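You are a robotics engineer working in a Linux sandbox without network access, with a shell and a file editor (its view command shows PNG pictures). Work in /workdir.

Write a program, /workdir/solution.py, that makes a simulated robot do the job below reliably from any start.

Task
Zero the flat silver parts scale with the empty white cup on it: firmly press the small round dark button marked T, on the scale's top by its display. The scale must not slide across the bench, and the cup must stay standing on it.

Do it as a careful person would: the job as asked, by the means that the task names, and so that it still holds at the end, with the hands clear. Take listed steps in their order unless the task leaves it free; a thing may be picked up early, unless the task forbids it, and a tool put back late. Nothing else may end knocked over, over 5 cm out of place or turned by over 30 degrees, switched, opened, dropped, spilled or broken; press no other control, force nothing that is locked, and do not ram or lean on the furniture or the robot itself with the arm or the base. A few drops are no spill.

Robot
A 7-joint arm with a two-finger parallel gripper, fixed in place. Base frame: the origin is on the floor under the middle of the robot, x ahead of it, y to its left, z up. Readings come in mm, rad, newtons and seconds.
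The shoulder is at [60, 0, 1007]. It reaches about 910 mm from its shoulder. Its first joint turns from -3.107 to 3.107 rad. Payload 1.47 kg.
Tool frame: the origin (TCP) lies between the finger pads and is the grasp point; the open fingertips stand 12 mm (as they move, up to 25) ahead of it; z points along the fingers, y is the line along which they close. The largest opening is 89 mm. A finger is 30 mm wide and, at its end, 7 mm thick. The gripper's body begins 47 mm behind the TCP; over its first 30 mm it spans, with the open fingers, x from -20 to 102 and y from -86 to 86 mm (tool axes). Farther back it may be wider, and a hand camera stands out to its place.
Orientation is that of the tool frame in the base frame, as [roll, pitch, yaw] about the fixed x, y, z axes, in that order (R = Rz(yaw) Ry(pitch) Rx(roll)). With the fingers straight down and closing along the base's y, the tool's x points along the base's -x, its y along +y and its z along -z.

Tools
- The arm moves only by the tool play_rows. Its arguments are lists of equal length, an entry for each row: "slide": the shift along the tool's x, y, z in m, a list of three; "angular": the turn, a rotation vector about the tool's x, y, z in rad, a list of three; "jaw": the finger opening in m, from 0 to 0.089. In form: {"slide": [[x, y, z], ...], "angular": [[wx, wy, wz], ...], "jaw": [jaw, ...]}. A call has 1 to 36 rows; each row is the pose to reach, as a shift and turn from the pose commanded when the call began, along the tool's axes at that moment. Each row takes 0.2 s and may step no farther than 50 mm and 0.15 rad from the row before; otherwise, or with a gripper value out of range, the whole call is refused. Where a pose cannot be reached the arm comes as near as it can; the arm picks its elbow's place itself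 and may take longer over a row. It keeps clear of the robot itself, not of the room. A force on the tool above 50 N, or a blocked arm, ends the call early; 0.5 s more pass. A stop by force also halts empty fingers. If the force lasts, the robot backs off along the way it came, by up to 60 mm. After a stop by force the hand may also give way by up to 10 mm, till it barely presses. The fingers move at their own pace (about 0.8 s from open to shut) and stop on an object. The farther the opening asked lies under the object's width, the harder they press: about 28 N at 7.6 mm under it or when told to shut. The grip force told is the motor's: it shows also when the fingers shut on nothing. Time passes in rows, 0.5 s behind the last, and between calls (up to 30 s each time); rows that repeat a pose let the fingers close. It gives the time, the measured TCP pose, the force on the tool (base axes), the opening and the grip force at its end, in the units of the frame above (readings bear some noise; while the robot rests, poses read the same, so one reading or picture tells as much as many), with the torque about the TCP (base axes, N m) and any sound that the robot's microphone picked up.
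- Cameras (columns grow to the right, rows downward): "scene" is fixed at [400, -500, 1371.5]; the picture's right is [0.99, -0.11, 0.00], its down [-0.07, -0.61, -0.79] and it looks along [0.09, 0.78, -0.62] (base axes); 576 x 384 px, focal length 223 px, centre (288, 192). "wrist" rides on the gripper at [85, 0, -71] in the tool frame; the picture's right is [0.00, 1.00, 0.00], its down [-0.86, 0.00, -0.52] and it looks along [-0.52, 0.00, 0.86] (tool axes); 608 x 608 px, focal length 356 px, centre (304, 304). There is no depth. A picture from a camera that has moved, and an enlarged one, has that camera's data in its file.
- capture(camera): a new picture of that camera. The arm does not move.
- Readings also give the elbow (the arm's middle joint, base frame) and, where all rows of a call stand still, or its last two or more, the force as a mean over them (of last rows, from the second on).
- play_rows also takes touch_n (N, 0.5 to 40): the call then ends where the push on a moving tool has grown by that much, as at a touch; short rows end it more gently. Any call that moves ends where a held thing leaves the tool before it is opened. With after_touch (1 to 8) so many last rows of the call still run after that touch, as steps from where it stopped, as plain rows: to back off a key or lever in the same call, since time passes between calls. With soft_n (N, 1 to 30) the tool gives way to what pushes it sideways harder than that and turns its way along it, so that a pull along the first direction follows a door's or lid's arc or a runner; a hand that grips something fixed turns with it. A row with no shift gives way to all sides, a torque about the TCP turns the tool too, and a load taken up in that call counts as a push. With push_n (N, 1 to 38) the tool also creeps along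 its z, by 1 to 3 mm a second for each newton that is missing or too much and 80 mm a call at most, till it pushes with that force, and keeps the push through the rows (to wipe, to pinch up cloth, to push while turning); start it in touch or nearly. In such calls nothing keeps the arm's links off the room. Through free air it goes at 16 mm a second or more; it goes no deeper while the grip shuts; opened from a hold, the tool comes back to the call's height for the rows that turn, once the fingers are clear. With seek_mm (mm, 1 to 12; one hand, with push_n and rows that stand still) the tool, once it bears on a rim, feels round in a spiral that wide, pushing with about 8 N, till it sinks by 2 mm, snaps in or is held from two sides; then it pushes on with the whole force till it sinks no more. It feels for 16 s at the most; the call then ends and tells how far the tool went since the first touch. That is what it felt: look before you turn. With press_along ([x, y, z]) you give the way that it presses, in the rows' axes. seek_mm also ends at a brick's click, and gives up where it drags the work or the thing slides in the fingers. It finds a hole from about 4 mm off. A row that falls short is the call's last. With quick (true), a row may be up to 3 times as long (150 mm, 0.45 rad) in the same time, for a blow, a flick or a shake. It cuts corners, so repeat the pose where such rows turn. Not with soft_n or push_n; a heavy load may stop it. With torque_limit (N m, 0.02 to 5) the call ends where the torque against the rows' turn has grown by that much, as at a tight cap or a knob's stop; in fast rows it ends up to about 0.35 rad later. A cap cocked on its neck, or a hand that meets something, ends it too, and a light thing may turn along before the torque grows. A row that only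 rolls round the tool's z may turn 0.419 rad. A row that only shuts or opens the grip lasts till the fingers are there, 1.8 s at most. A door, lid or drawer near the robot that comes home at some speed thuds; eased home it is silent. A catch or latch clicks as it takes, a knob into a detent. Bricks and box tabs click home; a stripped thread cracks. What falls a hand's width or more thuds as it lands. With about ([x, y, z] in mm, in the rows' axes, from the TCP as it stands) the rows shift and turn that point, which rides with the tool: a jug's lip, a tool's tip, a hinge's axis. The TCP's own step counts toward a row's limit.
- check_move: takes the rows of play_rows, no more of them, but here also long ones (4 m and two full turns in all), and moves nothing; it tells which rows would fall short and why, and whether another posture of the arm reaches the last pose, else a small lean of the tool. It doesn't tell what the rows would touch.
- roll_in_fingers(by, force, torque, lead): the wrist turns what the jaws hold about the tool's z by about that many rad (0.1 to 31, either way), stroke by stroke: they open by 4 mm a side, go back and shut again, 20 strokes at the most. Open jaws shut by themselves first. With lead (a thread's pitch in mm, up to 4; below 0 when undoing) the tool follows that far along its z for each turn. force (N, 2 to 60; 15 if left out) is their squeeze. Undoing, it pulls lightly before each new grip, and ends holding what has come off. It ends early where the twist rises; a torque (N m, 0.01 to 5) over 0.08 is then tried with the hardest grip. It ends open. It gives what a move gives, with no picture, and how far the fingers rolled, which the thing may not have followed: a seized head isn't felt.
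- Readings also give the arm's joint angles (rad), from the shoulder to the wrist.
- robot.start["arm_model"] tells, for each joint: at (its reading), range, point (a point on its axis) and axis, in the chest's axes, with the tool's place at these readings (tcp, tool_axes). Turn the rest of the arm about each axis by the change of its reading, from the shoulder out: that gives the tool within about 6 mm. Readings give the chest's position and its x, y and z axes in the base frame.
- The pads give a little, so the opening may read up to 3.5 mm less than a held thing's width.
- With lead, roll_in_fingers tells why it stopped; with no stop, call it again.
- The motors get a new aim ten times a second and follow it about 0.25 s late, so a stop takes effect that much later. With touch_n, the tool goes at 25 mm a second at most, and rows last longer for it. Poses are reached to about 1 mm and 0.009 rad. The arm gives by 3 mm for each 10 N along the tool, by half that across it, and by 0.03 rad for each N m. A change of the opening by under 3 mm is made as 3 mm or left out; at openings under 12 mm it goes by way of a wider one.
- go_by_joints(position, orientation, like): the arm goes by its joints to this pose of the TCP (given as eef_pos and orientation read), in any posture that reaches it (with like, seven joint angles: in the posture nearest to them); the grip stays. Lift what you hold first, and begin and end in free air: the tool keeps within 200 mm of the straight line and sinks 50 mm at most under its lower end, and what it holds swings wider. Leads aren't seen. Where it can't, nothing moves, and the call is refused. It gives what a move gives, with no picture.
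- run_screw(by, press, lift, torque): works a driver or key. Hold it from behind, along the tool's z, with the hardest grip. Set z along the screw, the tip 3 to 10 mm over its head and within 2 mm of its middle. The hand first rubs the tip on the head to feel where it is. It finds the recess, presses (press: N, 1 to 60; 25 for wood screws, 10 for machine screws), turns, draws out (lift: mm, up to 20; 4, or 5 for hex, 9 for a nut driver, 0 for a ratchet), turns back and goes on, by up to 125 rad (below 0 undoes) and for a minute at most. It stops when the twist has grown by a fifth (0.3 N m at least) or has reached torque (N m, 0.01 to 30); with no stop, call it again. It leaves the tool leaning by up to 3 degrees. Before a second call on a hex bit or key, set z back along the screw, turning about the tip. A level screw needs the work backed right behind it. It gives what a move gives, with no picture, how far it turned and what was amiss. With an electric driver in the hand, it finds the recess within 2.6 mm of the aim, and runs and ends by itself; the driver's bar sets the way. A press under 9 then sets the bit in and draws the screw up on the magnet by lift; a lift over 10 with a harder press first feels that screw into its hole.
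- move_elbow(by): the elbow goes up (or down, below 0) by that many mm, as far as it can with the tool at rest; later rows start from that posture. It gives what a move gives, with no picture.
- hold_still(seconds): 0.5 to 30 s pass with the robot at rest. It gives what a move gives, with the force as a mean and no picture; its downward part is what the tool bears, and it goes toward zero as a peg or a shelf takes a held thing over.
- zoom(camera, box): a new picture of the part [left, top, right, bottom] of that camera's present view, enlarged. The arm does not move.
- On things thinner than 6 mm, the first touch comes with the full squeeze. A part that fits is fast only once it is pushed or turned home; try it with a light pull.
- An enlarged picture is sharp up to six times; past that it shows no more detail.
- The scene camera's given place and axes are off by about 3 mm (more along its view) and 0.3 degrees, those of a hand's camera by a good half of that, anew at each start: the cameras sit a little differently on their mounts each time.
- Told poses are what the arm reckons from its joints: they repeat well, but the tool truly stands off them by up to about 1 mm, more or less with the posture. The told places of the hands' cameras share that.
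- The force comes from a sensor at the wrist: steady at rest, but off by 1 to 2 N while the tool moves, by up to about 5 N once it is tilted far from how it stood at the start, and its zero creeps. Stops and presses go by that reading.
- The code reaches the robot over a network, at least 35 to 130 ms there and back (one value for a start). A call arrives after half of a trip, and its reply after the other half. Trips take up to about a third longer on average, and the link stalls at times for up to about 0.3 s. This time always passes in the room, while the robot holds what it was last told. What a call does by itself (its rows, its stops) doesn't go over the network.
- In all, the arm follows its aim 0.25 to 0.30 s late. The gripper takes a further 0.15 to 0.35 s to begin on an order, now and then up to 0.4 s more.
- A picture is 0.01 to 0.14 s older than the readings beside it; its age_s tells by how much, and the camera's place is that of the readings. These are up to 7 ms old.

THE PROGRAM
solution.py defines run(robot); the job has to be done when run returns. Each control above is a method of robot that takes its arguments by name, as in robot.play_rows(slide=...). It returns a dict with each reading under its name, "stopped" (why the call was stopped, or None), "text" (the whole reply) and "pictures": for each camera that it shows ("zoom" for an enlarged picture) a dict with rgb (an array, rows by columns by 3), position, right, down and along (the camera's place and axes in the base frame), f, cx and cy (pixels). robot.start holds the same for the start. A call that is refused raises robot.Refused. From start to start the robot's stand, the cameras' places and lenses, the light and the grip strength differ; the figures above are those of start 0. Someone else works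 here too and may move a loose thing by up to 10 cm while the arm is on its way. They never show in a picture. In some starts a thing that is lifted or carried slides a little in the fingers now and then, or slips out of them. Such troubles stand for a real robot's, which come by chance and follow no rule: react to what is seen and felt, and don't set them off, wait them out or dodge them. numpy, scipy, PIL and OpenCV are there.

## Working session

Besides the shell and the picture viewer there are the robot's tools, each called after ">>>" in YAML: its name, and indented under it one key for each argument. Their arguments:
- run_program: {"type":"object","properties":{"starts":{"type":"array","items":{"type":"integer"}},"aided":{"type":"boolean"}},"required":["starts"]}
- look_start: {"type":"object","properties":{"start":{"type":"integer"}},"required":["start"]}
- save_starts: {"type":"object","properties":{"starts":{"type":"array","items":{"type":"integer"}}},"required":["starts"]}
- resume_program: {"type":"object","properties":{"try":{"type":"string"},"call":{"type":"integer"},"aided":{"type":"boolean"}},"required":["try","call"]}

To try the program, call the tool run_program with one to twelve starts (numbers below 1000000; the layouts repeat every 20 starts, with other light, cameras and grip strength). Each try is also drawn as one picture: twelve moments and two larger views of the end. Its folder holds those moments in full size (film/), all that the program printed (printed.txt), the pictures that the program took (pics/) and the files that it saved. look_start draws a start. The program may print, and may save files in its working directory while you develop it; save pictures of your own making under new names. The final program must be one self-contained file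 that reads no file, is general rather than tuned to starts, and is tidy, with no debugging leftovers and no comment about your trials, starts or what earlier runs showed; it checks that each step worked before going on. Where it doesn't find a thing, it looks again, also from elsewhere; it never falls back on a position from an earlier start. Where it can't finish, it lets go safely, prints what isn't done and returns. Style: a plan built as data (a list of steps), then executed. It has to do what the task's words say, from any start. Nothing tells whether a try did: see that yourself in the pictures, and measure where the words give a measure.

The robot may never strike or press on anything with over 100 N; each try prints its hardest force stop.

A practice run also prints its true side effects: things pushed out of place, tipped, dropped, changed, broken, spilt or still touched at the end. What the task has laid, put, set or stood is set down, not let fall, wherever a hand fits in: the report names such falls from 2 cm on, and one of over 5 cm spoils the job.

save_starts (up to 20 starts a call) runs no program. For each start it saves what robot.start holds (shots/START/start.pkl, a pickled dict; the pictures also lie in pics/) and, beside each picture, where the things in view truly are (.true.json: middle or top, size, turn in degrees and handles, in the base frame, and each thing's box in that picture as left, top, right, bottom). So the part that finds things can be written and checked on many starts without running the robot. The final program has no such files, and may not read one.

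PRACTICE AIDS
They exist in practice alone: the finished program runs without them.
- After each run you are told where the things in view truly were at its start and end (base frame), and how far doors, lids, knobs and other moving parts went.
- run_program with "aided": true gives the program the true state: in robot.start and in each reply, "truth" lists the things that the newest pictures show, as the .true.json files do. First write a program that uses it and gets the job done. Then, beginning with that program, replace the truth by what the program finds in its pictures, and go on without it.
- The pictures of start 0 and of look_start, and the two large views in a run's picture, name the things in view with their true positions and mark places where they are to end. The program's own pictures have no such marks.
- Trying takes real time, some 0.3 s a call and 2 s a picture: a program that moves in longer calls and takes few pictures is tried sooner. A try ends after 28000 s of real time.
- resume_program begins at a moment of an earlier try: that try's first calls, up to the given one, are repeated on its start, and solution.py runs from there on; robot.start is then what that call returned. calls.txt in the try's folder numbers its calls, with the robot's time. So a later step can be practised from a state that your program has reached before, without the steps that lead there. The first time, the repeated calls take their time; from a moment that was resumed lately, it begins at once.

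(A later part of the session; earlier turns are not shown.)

View /workdir/my/m.png

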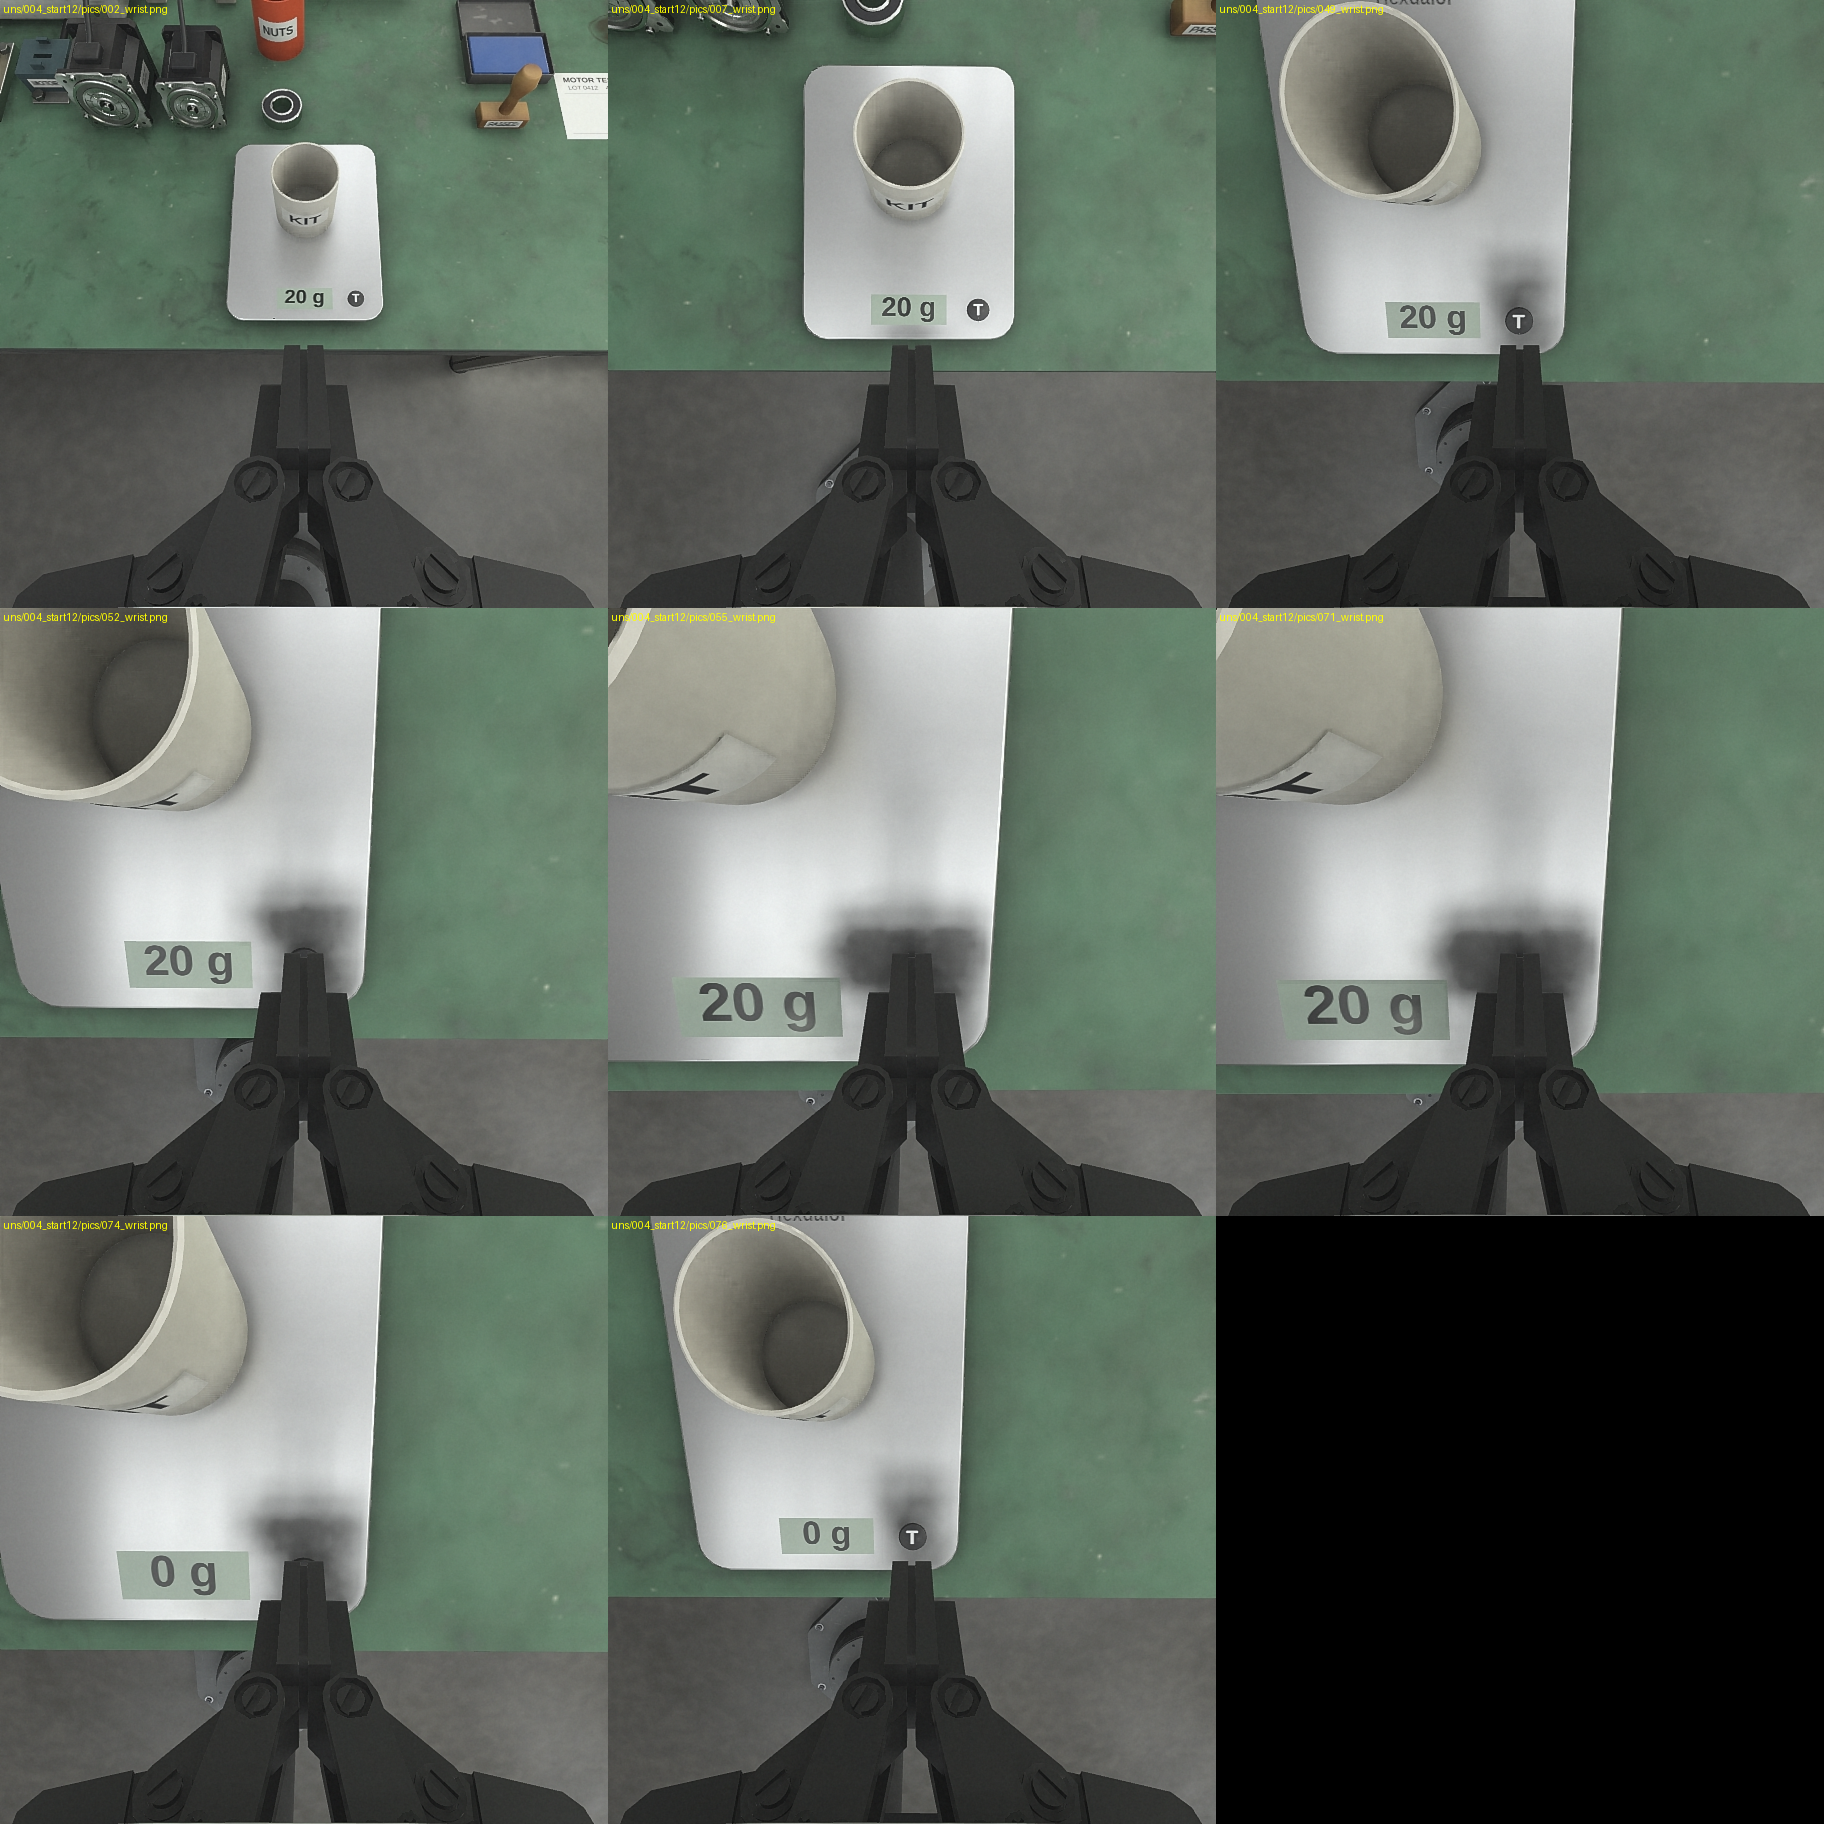

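```bash
cd /workdir; grep -E "^joint ang" runs/004_start12/printed.txt | head -7; cat > solution.py <<'EOF'
import json, pickle
import numpy as np
from scipy.spatial.transform import Rotation as Rot

EDGE = np.array([-15, 0, 24.2])
CAM = np.array([85., 0, -71])
SH = np.array([60., 0, 1007])

def down(yaw, tilt=0.0):
    return Rot.from_euler('z', yaw) * Rot.from_euler('y', -tilt) * Rot.from_euler('x', np.pi)

def sight(dist, ang):
    a = 0.543 - ang
    return CAM + dist * np.array([-np.sin(a), 0, np.cos(a)])

class A:
    def __init__(s, robot):
        s.r = robot; s.last = robot.start; s.log = []
    def rows(s, p, R, step, hold):
        p0 = np.array(s.last['eef_pos']); R0 = Rot.from_euler('xyz', s.last['orientation'])
        R = R0 if R is None else R
        d = R0.inv().apply(np.array(p) - p0); w = (R0.inv() * R).as_rotvec()
        n = int(max(1, np.ceil(np.linalg.norm(d) / step), np.ceil(np.linalg.norm(w) / 0.12)))
        f = [(i + 1) / n for i in range(n)] + [1] * hold
        return dict(slide=[(d * k / 1000).tolist() for k in f], angular=[(w * k).tolist() for k in f], jaw=[0] * len(f))
    def move(s, p, R=None, step=40, **kw):
        s.last = l = s.r.play_rows(**s.rows(p, R, step, 0 if kw else 2), **kw)
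        print('move', np.round(p, 1), kw, l['t'], l['eef_pos'], l['orientation'], l['ft_force'], l['joint angles'], l.get('heard'), l.get('out of reach, approached as far as the arm can'))
        return s.last
    def shot(s, tag):
        r = s.r.capture(camera='wrist')
        T = {t['name']: t for t in r['truth']}
        s.log.append(dict(tag=tag, pic=r['pictures']['wrist'], truth=T))
        print(tag, [(k, v['centre'], v.get('yaw')) for k, v in T.items() if 'scale' in k or 'kit' in k])
        return T

def button(T):
    if 'parts scale tare button' in T:
        return np.array(T['parts scale tare button']['handles'][0])
    s = T['parts scale']
    return np.array(s['centre']) + Rot.from_euler('z', s['yaw'], degrees=True).apply([55, -86, 12])

def run(robot):
    a = A(robot)
    b = button({t['name']: t for t in robot.start['truth']})
    def go(pt, tilt, lift=0, dh=0):
        h = np.arctan2(*(b - SH)[[1, 0]]) + dh
        R = down(h, tilt)
        a.move(b - R.apply(pt) + [0, 0, lift], R)
        return R
    go(sight(420, 0.2), 0.8); b = button(a.shot('far'))
    go(sight(290, 0.03), 0.55); b = button(a.shot('near'))
    go(EDGE, 0.4, 100); b = button(a.shot('hover'))
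    R = go(EDGE, 0.4, 15)
    f0 = np.array(a.last['mean force'])
    r = a.move(b - R.apply(EDGE) + [0, 0, -12], R, step=1.5, touch_n=1.5)
    print('edge', np.array(r['eef_pos']) + Rot.from_euler('xyz', r['orientation']).apply(EDGE) - b)
    F = np.array(r['ft_force']) - f0
    for i in range(8):
        d = R.inv().apply([0.25 * F[0], 0.25 * F[1], -1.5]) / 1000
        a.last = r = robot.play_rows(slide=[d.tolist()] * 3, angular=[[0, 0, 0]] * 3, jaw=[0] * 3)
        F = np.array(r['mean force']) - f0
        print(i, F.round(1), np.round(np.array(r['eef_pos']) + Rot.from_euler('xyz', r['orientation']).apply(EDGE) - b, 1), r.get('heard'))
        if F[2] > 9: break
    go(EDGE, 0.4, 100); a.shot('hover2')
    go(sight(290, 0.03), 0.55); a.shot('near2')
    go(sight(420, 0.2), 0.8, dh=0.4 * np.random.uniform(-1, 1)); a.shot('far2')
    pickle.dump(a.log, open('log.pkl', 'wb'))
EOF
```

```text
joint angles: [1.185, 0.784, 0.176, 1.328, -0.143, 1.042, -0.187]
joint angles: [1.143, 0.709, 0.204, 1.485, -0.133, 0.866, -0.197]
joint angles: [1.101, 0.648, 0.232, 1.625, -0.122, 0.686, -0.211]
joint angles: [1.051, 0.592, 0.264, 1.787, -0.099, 0.445, -0.244]
joint angles: [0.972, 0.574, 0.335, 1.916, -0.037, 0.206, -0.326]
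joint angles: [0.819, 0.621, 0.496, 2.047, 0.026, -0.122, -0.463]
joint angles: [1.169, 0.55, 0.365, 1.789, -0.305, 0.553, 0.122]
```

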